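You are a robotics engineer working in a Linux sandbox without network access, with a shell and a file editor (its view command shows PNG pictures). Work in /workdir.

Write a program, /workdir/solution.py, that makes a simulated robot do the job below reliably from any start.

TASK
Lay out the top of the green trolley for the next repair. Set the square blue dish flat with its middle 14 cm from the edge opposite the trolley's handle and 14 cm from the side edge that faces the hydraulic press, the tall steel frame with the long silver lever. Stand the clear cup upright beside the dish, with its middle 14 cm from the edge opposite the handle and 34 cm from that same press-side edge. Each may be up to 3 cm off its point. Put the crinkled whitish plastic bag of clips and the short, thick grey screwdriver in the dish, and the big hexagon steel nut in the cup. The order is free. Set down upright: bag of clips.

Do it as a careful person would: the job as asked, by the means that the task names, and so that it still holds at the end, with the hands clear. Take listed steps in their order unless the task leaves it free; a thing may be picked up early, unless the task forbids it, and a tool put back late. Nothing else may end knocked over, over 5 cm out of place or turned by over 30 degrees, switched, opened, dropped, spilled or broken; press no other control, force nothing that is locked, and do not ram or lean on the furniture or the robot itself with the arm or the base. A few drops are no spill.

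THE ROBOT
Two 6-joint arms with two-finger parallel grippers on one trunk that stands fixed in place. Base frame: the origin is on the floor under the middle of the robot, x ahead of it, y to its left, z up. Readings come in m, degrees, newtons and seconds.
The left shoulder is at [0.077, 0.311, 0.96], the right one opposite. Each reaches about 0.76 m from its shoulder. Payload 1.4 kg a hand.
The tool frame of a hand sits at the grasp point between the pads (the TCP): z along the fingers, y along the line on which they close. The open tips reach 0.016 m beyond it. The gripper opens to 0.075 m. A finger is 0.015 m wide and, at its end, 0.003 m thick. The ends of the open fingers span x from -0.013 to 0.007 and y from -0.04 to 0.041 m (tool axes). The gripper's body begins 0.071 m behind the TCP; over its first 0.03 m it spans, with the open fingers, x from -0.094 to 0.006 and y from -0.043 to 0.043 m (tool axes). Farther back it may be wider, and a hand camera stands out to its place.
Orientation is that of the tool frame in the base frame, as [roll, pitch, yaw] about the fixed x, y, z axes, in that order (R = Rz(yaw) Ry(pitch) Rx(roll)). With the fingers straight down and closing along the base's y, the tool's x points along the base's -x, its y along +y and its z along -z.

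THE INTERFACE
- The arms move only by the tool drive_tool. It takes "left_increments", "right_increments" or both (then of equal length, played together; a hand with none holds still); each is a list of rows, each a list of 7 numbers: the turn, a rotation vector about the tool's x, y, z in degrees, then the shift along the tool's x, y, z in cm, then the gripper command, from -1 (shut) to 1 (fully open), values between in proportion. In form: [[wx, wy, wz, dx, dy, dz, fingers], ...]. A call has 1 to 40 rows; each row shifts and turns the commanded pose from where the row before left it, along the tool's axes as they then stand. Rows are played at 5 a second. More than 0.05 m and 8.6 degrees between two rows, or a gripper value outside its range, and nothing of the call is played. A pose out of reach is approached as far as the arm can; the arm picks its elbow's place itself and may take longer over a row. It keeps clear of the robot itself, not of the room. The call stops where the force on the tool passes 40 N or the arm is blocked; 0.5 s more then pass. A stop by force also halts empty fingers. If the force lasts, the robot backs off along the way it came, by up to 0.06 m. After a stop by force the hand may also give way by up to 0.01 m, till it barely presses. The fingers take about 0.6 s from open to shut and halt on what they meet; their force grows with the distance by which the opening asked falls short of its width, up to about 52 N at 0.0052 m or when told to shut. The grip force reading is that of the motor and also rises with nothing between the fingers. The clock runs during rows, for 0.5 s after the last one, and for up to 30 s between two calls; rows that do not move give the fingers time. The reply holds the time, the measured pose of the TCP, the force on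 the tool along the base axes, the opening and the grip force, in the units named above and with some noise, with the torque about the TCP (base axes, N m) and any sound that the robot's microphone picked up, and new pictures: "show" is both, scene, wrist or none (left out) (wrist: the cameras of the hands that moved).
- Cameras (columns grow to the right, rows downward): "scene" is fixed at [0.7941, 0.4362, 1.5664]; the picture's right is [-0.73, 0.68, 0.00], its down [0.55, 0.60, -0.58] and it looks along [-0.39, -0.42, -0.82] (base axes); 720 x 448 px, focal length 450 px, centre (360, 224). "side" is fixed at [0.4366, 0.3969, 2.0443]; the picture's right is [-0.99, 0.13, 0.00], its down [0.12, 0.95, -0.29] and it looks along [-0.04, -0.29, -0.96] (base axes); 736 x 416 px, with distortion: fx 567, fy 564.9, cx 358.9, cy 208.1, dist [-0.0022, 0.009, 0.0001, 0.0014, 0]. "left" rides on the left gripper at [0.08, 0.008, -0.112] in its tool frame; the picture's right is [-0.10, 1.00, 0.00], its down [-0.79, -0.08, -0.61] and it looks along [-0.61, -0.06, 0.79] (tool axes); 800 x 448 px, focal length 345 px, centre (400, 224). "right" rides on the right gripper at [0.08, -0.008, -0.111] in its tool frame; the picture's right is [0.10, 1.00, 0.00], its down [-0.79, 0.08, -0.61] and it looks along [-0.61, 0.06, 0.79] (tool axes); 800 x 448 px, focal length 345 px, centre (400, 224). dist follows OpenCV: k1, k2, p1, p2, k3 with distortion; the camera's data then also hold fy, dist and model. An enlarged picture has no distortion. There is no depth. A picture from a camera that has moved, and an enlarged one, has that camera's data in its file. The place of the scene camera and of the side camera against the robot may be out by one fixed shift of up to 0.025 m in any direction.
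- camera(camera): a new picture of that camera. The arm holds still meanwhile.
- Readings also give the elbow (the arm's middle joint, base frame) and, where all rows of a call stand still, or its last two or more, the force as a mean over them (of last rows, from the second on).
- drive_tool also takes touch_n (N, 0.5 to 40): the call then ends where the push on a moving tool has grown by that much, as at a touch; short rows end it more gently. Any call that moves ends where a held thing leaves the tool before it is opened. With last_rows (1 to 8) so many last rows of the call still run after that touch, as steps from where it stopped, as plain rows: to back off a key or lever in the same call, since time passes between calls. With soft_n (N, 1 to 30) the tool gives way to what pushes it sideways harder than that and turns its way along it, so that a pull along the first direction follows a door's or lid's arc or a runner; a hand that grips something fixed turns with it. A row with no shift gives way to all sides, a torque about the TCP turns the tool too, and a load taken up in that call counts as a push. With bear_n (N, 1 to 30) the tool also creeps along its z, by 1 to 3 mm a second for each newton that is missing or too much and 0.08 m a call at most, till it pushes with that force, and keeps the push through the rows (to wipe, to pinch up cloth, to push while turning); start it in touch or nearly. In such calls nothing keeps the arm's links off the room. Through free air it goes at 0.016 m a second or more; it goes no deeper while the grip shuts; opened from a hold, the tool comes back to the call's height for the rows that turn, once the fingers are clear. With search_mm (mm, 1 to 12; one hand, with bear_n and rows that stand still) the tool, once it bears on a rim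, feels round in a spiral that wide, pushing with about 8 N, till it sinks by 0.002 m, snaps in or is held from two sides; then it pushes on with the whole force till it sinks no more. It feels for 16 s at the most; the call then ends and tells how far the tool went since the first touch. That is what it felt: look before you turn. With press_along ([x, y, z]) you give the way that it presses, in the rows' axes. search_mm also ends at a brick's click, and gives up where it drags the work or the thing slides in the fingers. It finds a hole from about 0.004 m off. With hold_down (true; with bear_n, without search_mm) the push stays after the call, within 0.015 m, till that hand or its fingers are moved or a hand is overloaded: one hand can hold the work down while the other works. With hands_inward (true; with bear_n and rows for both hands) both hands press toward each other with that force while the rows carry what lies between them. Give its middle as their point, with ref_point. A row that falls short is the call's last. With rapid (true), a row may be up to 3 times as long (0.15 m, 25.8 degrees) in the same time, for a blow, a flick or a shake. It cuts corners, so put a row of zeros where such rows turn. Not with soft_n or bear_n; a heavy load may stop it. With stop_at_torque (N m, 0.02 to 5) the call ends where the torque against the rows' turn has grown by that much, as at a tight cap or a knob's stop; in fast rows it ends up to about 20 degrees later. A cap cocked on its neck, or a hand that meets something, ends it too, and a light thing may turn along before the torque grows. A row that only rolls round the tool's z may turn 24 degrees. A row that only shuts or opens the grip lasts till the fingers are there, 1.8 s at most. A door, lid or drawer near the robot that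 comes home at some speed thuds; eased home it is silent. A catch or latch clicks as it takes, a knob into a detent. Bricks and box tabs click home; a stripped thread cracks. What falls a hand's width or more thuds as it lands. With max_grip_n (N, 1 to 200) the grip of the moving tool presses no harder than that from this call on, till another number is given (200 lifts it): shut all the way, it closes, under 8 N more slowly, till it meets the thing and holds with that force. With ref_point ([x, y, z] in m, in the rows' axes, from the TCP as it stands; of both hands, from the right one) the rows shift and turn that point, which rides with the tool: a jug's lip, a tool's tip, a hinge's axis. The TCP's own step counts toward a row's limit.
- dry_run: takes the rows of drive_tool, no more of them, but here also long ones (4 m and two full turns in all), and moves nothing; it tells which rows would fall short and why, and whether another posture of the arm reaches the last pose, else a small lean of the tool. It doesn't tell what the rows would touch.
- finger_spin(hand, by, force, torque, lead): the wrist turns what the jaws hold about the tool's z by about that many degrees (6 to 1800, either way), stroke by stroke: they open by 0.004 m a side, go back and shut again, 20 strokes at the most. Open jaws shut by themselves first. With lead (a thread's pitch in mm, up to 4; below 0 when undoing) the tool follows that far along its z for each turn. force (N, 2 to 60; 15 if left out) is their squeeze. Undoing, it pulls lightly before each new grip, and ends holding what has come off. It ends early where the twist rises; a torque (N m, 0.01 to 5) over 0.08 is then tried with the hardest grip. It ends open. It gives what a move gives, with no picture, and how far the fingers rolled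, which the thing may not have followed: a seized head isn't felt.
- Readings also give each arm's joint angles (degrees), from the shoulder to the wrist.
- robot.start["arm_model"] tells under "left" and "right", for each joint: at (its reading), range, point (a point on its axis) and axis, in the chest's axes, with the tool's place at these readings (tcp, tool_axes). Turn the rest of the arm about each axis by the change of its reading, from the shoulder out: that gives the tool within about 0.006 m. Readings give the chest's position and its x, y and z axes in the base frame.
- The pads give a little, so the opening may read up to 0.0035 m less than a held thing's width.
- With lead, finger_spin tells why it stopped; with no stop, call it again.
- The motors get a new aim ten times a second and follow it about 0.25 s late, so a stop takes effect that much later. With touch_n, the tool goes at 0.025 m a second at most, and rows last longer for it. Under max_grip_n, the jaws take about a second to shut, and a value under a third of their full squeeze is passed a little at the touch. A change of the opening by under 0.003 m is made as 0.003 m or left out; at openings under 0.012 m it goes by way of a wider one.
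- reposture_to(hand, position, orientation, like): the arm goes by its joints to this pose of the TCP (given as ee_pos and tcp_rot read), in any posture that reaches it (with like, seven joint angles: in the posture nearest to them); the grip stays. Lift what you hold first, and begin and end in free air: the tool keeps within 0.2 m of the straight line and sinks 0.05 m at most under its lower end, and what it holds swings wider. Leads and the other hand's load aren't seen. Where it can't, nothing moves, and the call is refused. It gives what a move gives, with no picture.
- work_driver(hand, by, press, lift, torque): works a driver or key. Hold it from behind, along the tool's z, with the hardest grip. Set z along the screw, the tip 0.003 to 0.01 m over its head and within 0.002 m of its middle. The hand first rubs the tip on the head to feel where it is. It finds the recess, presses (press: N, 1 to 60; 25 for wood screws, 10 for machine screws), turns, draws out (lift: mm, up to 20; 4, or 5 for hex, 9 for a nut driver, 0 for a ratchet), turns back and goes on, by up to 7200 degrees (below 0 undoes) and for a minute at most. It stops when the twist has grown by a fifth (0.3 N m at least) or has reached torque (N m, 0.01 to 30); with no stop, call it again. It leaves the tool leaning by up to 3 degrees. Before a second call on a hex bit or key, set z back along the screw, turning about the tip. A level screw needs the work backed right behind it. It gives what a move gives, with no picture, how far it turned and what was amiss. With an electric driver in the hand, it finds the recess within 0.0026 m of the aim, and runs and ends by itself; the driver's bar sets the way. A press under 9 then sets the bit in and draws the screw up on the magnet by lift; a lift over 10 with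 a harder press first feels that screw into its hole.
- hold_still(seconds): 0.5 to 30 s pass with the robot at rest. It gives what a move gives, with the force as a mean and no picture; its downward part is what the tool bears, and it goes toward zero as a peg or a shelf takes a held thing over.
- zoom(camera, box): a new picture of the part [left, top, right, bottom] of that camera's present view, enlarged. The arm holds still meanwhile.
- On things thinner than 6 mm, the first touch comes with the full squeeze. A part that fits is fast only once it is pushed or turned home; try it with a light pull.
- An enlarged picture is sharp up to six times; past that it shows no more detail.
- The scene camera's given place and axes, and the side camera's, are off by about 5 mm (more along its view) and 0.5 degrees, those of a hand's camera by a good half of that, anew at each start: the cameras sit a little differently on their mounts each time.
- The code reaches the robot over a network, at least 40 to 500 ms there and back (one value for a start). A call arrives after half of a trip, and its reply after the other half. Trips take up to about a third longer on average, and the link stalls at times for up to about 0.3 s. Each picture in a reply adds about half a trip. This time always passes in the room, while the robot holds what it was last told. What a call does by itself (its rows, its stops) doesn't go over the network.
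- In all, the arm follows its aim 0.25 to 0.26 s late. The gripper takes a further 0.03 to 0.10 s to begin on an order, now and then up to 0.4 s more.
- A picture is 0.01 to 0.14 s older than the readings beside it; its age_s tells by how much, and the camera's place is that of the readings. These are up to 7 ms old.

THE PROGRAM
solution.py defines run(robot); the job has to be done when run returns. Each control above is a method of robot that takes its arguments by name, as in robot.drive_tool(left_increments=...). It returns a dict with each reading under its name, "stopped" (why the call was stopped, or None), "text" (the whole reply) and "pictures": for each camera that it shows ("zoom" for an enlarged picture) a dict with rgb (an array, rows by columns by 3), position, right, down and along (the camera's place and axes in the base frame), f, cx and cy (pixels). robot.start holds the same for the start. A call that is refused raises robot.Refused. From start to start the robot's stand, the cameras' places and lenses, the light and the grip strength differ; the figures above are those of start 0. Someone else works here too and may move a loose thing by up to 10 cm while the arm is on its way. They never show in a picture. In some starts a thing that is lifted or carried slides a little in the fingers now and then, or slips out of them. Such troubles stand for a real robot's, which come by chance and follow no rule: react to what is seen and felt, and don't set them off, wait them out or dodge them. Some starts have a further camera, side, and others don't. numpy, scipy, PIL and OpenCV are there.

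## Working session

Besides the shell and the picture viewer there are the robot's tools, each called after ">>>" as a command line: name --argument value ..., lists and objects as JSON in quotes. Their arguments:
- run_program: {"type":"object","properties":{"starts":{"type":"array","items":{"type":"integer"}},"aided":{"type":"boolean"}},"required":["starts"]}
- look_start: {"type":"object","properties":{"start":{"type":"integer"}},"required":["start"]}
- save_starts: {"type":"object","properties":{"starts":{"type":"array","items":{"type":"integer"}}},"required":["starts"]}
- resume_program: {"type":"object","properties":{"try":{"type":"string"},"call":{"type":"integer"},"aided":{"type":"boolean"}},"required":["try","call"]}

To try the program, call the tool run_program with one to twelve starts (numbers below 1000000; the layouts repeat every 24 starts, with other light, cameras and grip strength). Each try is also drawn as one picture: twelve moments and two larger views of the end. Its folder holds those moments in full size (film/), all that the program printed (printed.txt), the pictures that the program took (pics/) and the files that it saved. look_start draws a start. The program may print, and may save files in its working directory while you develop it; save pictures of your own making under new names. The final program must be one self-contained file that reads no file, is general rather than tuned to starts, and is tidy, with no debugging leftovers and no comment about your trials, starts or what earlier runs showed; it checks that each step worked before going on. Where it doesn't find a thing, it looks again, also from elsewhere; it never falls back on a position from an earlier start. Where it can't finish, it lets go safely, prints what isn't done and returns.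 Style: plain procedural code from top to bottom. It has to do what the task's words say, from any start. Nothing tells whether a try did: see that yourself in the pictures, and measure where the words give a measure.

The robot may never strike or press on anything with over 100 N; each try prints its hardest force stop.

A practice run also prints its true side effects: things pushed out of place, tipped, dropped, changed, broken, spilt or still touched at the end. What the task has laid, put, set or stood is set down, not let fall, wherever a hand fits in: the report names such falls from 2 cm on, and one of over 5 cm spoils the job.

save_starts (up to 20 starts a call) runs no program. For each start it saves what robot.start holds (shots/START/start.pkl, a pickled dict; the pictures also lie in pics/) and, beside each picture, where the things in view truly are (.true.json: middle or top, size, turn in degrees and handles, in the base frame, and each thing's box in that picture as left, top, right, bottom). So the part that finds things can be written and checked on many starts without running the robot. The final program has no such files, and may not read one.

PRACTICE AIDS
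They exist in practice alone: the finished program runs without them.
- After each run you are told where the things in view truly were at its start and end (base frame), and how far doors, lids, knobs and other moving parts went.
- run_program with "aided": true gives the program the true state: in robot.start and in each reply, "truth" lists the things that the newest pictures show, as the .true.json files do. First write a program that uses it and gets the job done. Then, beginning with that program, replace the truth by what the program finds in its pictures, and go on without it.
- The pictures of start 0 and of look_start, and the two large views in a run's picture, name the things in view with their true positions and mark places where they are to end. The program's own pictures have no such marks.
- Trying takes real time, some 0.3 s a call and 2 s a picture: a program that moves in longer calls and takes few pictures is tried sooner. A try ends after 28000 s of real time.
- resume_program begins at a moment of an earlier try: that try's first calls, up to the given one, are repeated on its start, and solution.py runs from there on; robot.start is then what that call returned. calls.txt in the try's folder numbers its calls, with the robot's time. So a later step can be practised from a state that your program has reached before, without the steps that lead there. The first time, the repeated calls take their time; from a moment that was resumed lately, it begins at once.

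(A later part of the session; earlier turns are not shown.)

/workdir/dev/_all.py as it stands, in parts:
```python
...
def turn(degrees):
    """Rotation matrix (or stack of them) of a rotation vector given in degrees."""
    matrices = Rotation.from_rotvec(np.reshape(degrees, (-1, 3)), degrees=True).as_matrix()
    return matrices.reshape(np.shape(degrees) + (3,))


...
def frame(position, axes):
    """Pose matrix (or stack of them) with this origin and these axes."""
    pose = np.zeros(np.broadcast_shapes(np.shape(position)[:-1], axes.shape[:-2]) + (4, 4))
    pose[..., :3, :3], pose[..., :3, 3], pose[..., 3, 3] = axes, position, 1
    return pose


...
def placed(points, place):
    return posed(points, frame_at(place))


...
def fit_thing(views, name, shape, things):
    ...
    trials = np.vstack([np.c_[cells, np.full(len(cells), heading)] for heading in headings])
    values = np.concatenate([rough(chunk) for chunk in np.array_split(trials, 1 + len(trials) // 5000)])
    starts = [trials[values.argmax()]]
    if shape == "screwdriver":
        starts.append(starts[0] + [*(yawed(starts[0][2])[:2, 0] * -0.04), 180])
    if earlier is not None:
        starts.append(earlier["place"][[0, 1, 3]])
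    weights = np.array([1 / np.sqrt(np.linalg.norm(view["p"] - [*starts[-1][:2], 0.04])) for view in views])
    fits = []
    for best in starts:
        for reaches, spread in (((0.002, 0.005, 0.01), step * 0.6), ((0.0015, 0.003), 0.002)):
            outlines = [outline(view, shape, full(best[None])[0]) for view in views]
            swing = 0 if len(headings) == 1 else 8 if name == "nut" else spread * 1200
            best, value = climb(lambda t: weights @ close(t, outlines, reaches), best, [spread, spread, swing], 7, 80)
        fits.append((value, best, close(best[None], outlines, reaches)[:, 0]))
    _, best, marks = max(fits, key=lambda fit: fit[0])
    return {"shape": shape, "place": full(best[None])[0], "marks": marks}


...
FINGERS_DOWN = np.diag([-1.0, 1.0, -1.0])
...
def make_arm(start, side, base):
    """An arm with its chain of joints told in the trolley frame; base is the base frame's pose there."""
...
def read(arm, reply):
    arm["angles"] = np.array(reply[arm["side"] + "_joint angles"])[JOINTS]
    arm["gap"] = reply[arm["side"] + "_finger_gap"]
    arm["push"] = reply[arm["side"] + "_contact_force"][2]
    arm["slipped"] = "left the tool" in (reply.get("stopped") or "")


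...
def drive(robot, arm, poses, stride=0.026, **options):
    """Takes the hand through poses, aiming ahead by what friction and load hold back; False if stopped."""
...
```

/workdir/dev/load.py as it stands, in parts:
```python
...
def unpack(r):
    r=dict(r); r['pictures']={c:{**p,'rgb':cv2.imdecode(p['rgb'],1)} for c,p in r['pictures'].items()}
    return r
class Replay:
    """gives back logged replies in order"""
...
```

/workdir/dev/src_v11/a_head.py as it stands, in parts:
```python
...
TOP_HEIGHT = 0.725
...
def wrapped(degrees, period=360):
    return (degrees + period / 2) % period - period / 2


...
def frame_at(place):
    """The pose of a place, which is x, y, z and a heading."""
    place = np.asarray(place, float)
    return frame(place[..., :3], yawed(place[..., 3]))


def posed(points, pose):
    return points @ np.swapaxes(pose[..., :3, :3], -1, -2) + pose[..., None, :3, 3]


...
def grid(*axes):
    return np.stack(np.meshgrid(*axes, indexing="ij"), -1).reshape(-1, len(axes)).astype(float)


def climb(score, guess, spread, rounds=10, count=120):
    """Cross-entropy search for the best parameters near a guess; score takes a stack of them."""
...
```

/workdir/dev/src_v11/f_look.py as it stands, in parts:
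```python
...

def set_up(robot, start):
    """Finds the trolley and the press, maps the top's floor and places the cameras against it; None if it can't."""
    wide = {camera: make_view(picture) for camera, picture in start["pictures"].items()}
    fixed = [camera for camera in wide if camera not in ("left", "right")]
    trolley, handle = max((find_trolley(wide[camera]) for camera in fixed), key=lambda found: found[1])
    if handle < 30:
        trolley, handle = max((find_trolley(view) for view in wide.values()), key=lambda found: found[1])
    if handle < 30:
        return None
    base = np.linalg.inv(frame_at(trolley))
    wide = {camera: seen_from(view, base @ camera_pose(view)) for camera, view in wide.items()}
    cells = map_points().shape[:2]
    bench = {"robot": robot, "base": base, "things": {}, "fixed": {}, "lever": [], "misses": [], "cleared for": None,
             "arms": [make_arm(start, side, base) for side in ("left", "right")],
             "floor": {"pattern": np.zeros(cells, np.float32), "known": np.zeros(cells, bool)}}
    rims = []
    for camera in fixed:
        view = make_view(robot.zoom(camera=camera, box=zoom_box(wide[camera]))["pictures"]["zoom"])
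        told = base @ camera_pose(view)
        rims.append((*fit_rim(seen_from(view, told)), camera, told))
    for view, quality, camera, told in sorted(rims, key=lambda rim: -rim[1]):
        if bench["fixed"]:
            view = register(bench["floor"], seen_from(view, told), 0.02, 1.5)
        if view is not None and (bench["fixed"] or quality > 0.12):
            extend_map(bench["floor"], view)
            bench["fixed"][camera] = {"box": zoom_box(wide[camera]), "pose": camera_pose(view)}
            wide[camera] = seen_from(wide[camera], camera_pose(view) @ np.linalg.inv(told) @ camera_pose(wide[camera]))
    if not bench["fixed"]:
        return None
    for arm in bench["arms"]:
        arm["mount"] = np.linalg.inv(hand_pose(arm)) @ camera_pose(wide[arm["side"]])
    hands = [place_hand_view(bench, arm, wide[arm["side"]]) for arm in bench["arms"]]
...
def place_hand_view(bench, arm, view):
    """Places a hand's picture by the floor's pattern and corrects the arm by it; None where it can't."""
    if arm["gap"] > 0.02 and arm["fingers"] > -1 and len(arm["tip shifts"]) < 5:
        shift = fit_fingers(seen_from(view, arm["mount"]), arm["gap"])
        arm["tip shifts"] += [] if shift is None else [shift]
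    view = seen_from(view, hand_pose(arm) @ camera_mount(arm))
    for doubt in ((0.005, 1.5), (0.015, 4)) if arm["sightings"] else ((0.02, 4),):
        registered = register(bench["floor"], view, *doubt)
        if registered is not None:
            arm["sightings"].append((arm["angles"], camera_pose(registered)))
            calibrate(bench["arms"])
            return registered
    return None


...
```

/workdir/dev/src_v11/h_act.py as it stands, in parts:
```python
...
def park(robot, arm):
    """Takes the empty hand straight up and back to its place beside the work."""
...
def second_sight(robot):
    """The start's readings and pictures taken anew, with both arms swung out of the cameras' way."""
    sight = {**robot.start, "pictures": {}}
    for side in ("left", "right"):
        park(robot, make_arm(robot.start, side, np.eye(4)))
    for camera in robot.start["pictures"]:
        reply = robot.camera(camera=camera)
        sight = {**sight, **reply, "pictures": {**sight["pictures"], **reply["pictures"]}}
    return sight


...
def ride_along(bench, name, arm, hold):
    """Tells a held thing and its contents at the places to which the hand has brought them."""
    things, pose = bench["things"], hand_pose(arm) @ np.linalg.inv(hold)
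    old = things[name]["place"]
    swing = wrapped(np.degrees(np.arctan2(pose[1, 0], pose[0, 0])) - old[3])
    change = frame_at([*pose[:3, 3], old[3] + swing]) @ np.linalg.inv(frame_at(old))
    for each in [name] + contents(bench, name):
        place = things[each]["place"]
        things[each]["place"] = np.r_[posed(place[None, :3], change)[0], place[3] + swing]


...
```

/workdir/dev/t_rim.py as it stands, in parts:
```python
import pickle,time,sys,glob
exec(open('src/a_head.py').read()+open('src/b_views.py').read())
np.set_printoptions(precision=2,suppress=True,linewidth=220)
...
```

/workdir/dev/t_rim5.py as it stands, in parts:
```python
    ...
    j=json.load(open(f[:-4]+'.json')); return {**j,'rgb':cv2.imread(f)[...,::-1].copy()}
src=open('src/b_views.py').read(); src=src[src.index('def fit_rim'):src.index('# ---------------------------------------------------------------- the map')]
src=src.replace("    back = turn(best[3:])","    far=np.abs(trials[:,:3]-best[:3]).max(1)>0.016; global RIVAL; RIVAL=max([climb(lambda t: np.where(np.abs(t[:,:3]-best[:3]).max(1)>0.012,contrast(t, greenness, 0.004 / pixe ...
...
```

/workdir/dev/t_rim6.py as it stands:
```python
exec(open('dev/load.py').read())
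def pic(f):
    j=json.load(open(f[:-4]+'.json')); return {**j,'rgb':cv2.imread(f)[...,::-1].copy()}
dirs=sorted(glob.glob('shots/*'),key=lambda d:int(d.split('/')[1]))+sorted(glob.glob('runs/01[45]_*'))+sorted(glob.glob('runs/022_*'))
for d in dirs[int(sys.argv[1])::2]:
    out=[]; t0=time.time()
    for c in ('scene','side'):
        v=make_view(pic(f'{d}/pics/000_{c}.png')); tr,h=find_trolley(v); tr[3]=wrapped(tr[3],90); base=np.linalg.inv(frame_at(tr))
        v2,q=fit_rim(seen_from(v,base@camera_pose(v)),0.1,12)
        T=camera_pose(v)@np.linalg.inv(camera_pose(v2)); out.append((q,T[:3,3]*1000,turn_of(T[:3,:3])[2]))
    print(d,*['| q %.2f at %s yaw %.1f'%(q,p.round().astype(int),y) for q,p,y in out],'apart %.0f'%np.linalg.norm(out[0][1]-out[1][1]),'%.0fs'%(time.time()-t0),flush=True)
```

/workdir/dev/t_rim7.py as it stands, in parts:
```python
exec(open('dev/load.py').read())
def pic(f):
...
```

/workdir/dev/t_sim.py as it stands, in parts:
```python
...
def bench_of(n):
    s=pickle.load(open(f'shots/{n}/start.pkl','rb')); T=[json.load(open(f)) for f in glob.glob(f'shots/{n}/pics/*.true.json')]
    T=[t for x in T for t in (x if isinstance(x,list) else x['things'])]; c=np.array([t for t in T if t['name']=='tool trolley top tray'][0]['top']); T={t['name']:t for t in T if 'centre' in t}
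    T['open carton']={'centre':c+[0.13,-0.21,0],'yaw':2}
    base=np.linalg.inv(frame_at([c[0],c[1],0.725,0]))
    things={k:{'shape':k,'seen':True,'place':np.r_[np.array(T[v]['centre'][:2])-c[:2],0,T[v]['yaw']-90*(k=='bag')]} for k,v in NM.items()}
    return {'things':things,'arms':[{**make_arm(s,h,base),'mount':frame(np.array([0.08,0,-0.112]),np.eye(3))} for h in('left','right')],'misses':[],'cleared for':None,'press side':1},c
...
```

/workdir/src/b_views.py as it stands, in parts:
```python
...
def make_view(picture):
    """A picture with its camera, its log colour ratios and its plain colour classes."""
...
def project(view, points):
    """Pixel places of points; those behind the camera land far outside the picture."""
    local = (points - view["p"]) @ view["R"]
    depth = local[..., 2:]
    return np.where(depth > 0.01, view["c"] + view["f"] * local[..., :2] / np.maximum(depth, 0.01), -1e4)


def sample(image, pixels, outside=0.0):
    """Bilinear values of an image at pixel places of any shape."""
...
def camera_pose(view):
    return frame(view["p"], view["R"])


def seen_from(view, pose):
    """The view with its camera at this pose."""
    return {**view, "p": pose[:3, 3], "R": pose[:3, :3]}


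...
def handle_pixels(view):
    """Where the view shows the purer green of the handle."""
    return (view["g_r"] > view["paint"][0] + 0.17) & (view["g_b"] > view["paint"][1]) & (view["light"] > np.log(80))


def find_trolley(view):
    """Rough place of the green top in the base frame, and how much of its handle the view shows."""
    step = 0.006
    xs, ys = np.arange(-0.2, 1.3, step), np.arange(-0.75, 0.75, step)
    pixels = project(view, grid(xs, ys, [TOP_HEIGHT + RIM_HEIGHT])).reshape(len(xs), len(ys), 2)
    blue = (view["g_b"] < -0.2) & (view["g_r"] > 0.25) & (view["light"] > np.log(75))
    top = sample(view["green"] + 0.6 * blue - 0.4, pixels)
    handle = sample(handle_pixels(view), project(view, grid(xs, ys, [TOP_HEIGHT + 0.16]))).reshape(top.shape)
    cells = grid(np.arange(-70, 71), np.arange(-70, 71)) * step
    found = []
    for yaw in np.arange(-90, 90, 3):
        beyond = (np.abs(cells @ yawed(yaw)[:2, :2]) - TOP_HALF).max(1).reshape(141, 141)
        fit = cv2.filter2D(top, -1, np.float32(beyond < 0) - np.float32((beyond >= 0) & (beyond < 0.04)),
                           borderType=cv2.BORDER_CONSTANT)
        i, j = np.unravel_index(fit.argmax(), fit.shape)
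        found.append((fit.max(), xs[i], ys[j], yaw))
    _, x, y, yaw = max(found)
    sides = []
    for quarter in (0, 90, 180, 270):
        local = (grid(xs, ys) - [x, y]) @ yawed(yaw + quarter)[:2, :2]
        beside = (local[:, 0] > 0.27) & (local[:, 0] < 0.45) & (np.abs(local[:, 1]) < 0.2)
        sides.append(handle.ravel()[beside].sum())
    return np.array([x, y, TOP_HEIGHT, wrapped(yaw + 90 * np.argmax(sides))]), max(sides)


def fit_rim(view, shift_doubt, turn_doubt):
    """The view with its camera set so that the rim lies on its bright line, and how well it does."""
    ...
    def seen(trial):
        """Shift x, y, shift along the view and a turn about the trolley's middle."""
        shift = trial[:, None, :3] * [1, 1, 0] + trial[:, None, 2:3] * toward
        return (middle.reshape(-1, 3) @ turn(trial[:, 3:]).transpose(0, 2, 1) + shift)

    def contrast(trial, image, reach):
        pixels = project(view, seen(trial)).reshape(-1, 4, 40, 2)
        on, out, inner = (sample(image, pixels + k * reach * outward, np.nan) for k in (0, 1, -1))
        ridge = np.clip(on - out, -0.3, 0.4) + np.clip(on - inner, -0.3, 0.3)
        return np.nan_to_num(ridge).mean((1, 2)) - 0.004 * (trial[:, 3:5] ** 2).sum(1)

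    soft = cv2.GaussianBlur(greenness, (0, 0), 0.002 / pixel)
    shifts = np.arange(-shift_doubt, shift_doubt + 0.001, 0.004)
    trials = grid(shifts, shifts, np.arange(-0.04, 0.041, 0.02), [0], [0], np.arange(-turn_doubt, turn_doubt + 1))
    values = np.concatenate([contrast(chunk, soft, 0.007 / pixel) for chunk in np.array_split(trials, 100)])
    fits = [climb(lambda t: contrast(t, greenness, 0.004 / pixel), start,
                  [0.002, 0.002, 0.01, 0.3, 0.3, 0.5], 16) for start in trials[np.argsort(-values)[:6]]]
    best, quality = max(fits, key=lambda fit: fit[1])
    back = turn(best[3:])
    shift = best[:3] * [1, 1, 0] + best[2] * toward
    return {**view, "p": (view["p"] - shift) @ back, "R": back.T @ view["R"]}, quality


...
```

View /workdir/dev/m1.png

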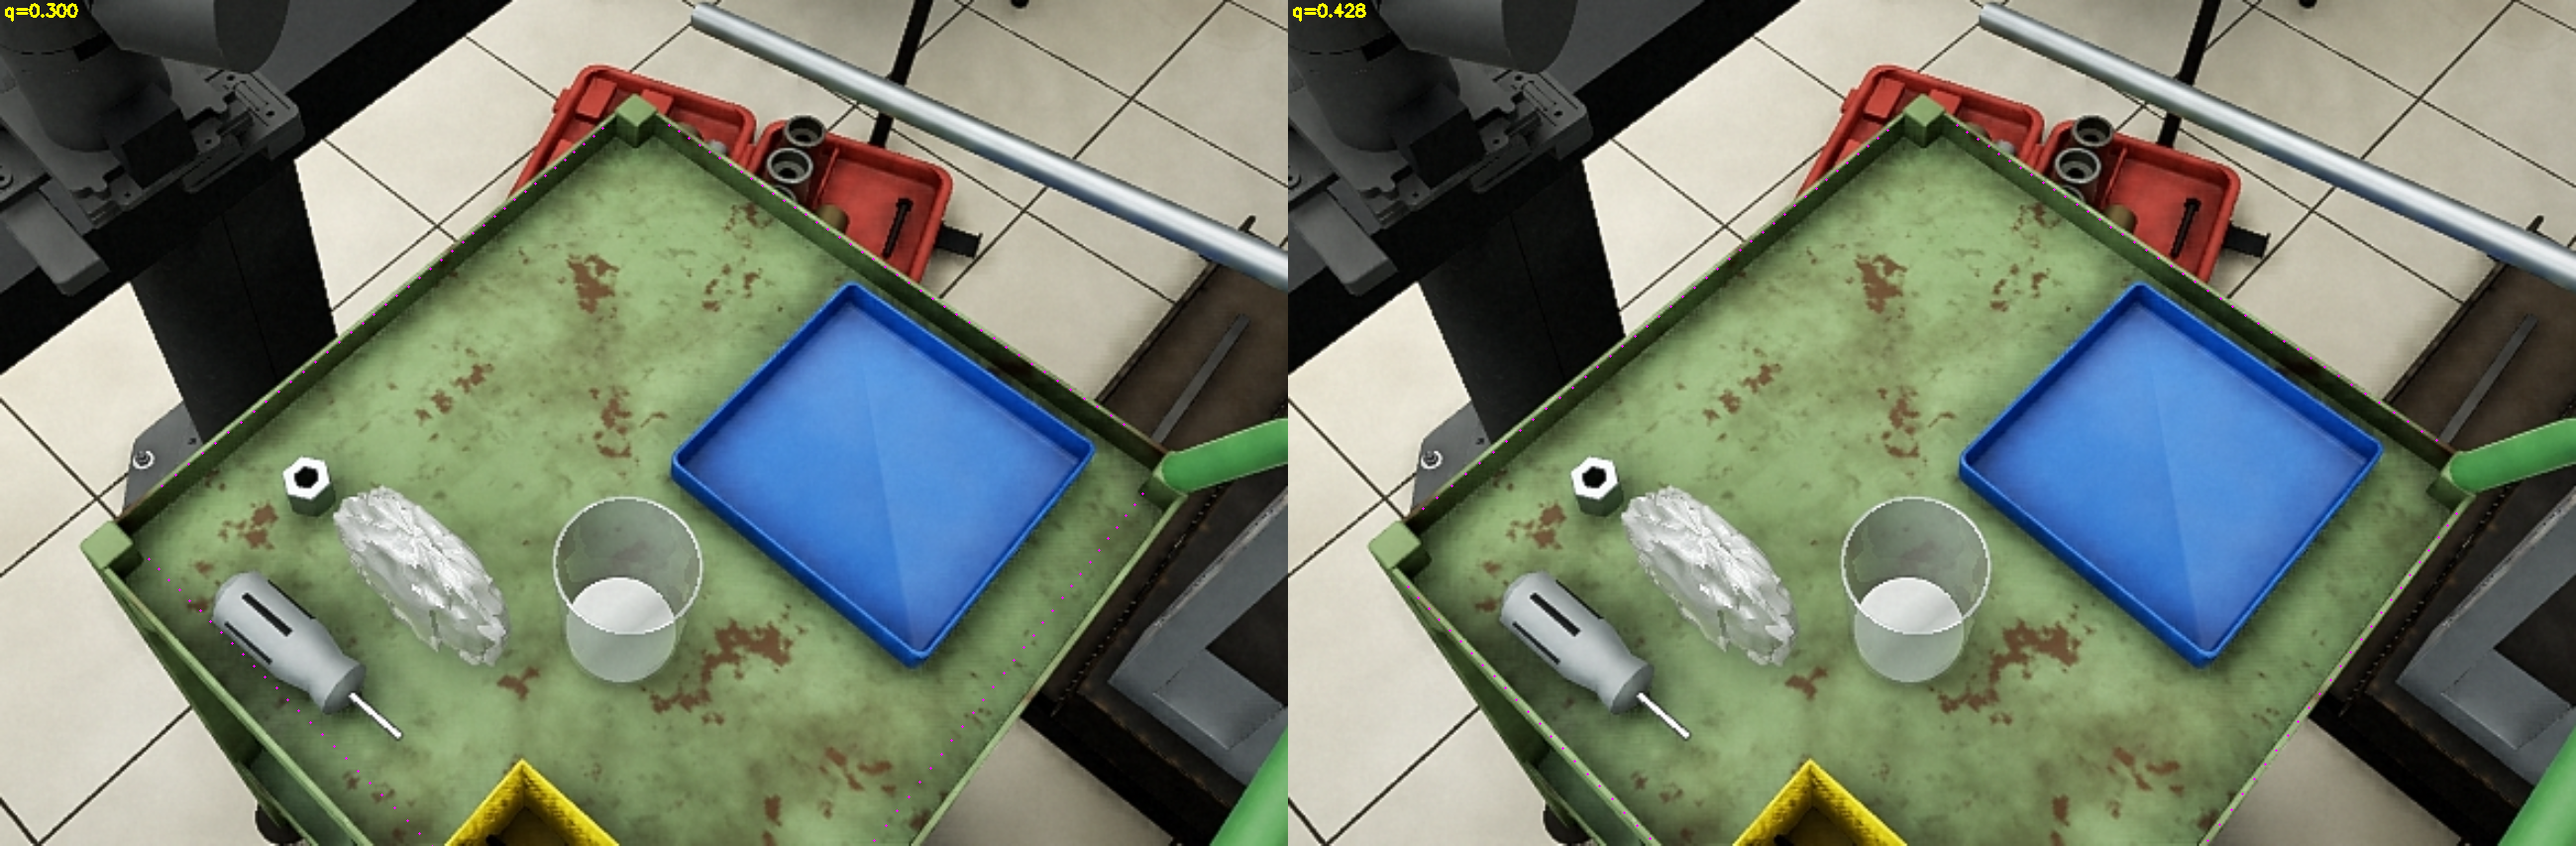

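```bash
cd /workdir && python3 - <<'EOF'
p='src/b_views.py'; s=open(p).read()
a=s.index('    trials = grid(shifts, shifts, np.arange(-0.04'); b=s.index('    best, quality = max(fits')
s=s[:a]+'''    fits = []
    for depth in np.arange(-0.04, 0.041, 0.01):
        trials = grid(shifts, shifts, [depth], [0], [0], np.arange(-turn_doubt, turn_doubt + 1))
        values = np.concatenate([contrast(chunk, soft, 0.007 / pixel) for chunk in np.array_split(trials, 20)])
        fits.append(climb(lambda t: contrast(t, greenness, 0.004 / pixel), trials[values.argmax()],
                          [0.002, 0.002, 0.01, 0.3, 0.3, 0.5], 16))
'''+s[b:]
open(p,'w').write(s)

p='src/f_look.py'; s=open(p).read()
a=s.index('def set_up'); b=s.index('    base = np.linalg.inv(frame_at(trolley))')
s=s[:a]+'''def place_trolley(wide, fixed):
    """The pose of the base frame in the trolley frame, from whole pictures; None where the handle isn't seen."""
    trolley, handle = max((find_trolley(wide[camera]) for camera in fixed), key=lambda found: found[1])
    if handle < 30:
        trolley, handle = max((find_trolley(view) for view in wide.values()), key=lambda found: found[1])
    if handle < 30:
        return None
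    rims = []
    for camera in fixed:
        told = camera_pose(wide[camera])
        view, quality = fit_rim(seen_from(wide[camera], np.linalg.inv(frame_at(trolley)) @ told), 0.1, 12)
        rims.append((quality, told @ np.linalg.inv(camera_pose(view))))
    _, pose = max(rims, key=lambda rim: rim[0])
    return np.linalg.inv(frame_at([*pose[:2, 3], TOP_HEIGHT, heading_of(pose)]))


def set_up(robot, start):
    """Finds the trolley and the press, maps the top's floor and places the cameras against it; None if it can't."""
    wide = {camera: make_view(picture) for camera, picture in start["pictures"].items()}
    fixed = [camera for camera in wide if camera not in ("left", "right")]
    base = place_trolley(wide, fixed)
    if base is None:
        return None
'''+s[b:].split('\n',1)[1]
s=s.replace('rims.append((*fit_rim(seen_from(view, told)), camera, told))','rims.append((*fit_rim(seen_from(view, told), 0.052, 3), camera, told))')
s=s.replace('quality > 0.12','quality > 0.2')
open(p,'w').write(s)

p='src/a_head.py'; s=open(p).read()
s=s.replace('''def posed(points, pose):''','''def heading_of(pose):
    return np.degrees(np.arctan2(pose[1, 0], pose[0, 0]))


def posed(points, pose):''')
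open(p,'w').write(s)
p='src/h_act.py'; s=open(p).read()
old='wrapped(np.degrees(np.arctan2(pose[1, 0], pose[0, 0])) - old[3])'
assert old in s
s=s.replace(old,'wrapped(heading_of(pose) - old[3])')
open(p,'w').write(s)
EOF
sed -n 1,65p src/f_look.py
(OMP_NUM_THREADS=1 timeout 560 python3 dev/t_rim6.py 0 > /tmp/r0.txt 2>&1 &  OMP_NUM_THREADS=1 timeout 560 python3 dev/t_rim6.py 1 > /tmp/r1.txt 2>&1; wait); sort /tmp/r0.txt /tmp/r1.txt | awk '{n++; a=$(NF-1); if (a>22) print} END {print n" starts"}'
```

```text
# ---------------------------------------------------------------- looking

NAMES = ("dish", "carton", "cup", "nut", "bag", "screwdriver")
LEAST_MARK = {"dish": 0.15, "carton": 0.15, "cup": 0.45, "nut": 0.8, "lying nut": 0.7, "bag": 0.25, "screwdriver": 0.3}


def zoom_box(view):
    """The part of a fixed camera's picture that holds the top and what stands on it."""
    corners = project(view, grid([-0.28, 0.28], [-0.3, 0.3], [0, 0.08]))
    height, width = view["light"].shape
    return np.clip(np.r_[corners.min(0), corners.max(0)], 0, [width, height] * 2).astype(int).tolist()


def place_trolley(wide, fixed):
    """The pose of the base frame in the trolley frame, from whole pictures; None where the handle isn't seen."""
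    trolley, handle = max((find_trolley(wide[camera]) for camera in fixed), key=lambda found: found[1])
    if handle < 30:
        trolley, handle = max((find_trolley(view) for view in wide.values()), key=lambda found: found[1])
    if handle < 30:
        return None
    rims = []
    for camera in fixed:
        told = camera_pose(wide[camera])
        view, quality = fit_rim(seen_from(wide[camera], np.linalg.inv(frame_at(trolley)) @ told), 0.1, 12)
        rims.append((quality, told @ np.linalg.inv(camera_pose(view))))
    _, pose = max(rims, key=lambda rim: rim[0])
    return np.linalg.inv(frame_at([*pose[:2, 3], TOP_HEIGHT, heading_of(pose)]))


def set_up(robot, start):
    """Finds the trolley and the press, maps the top's floor and places the cameras against it; None if it can't."""
    wide = {camera: make_view(picture) for camera, picture in start["pictures"].items()}
    fixed = [camera for camera in wide if camera not in ("left", "right")]
    base = place_trolley(wide, fixed)
    if base is None:
        return None
    wide = {camera: seen_from(view, base @ camera_pose(view)) for camera, view in wide.items()}
    cells = map_points().shape[:2]
    bench = {"robot": robot, "base": base, "things": {}, "fixed": {}, "lever": [], "misses": [], "cleared for": None,
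             "arms": [make_arm(start, side, base) for side in ("left", "right")],
             "floor": {"pattern": np.zeros(cells, np.float32), "known": np.zeros(cells, bool)}}
    rims = []
    for camera in fixed:
        view = make_view(robot.zoom(camera=camera, box=zoom_box(wide[camera]))["pictures"]["zoom"])
        told = base @ camera_pose(view)
        rims.append((*fit_rim(seen_from(view, told), 0.052, 3), camera, told))
    for view, quality, camera, told in sorted(rims, key=lambda rim: -rim[1]):
        if bench["fixed"]:
            view = register(bench["floor"], seen_from(view, told), 0.02, 1.5)
        if view is not None and (bench["fixed"] or quality > 0.2):
            extend_map(bench["floor"], view)
            bench["fixed"][camera] = {"box": zoom_box(wide[camera]), "pose": camera_pose(view)}
            wide[camera] = seen_from(wide[camera], camera_pose(view) @ np.linalg.inv(told) @ camera_pose(wide[camera]))
    if not bench["fixed"]:
        return None
    for arm in bench["arms"]:
        arm["mount"] = np.linalg.inv(hand_pose(arm)) @ camera_pose(wide[arm["side"]])
    hands = [place_hand_view(bench, arm, wide[arm["side"]]) for arm in bench["arms"]]
    lever, clarity = find_lever([wide[camera] for camera in bench["fixed"]] + [view for view in hands if view])
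    if clarity < 0.2:
        return None
    bench["press side"] = np.sign(lever[0, 1])
    lever = lever + np.outer([-0.1, 0.4], lever[1] - lever[0])
    bench["lever"] = [np.vstack([end + round_ring(0.014, 0.014, 0, 8)[:, ::-1] for end in lever])]
    return bench
runs/022_start200 | q 0.38 at [520 -10 720] yaw -0.4 | q 0.25 at [534 -23 735] yaw -0.0 apart 25 16s
shots/18 | q 0.35 at [506 -22 736] yaw 0.7 | q 0.27 at [490  -2 729] yaw 0.3 apart 27 18s
66 starts
```

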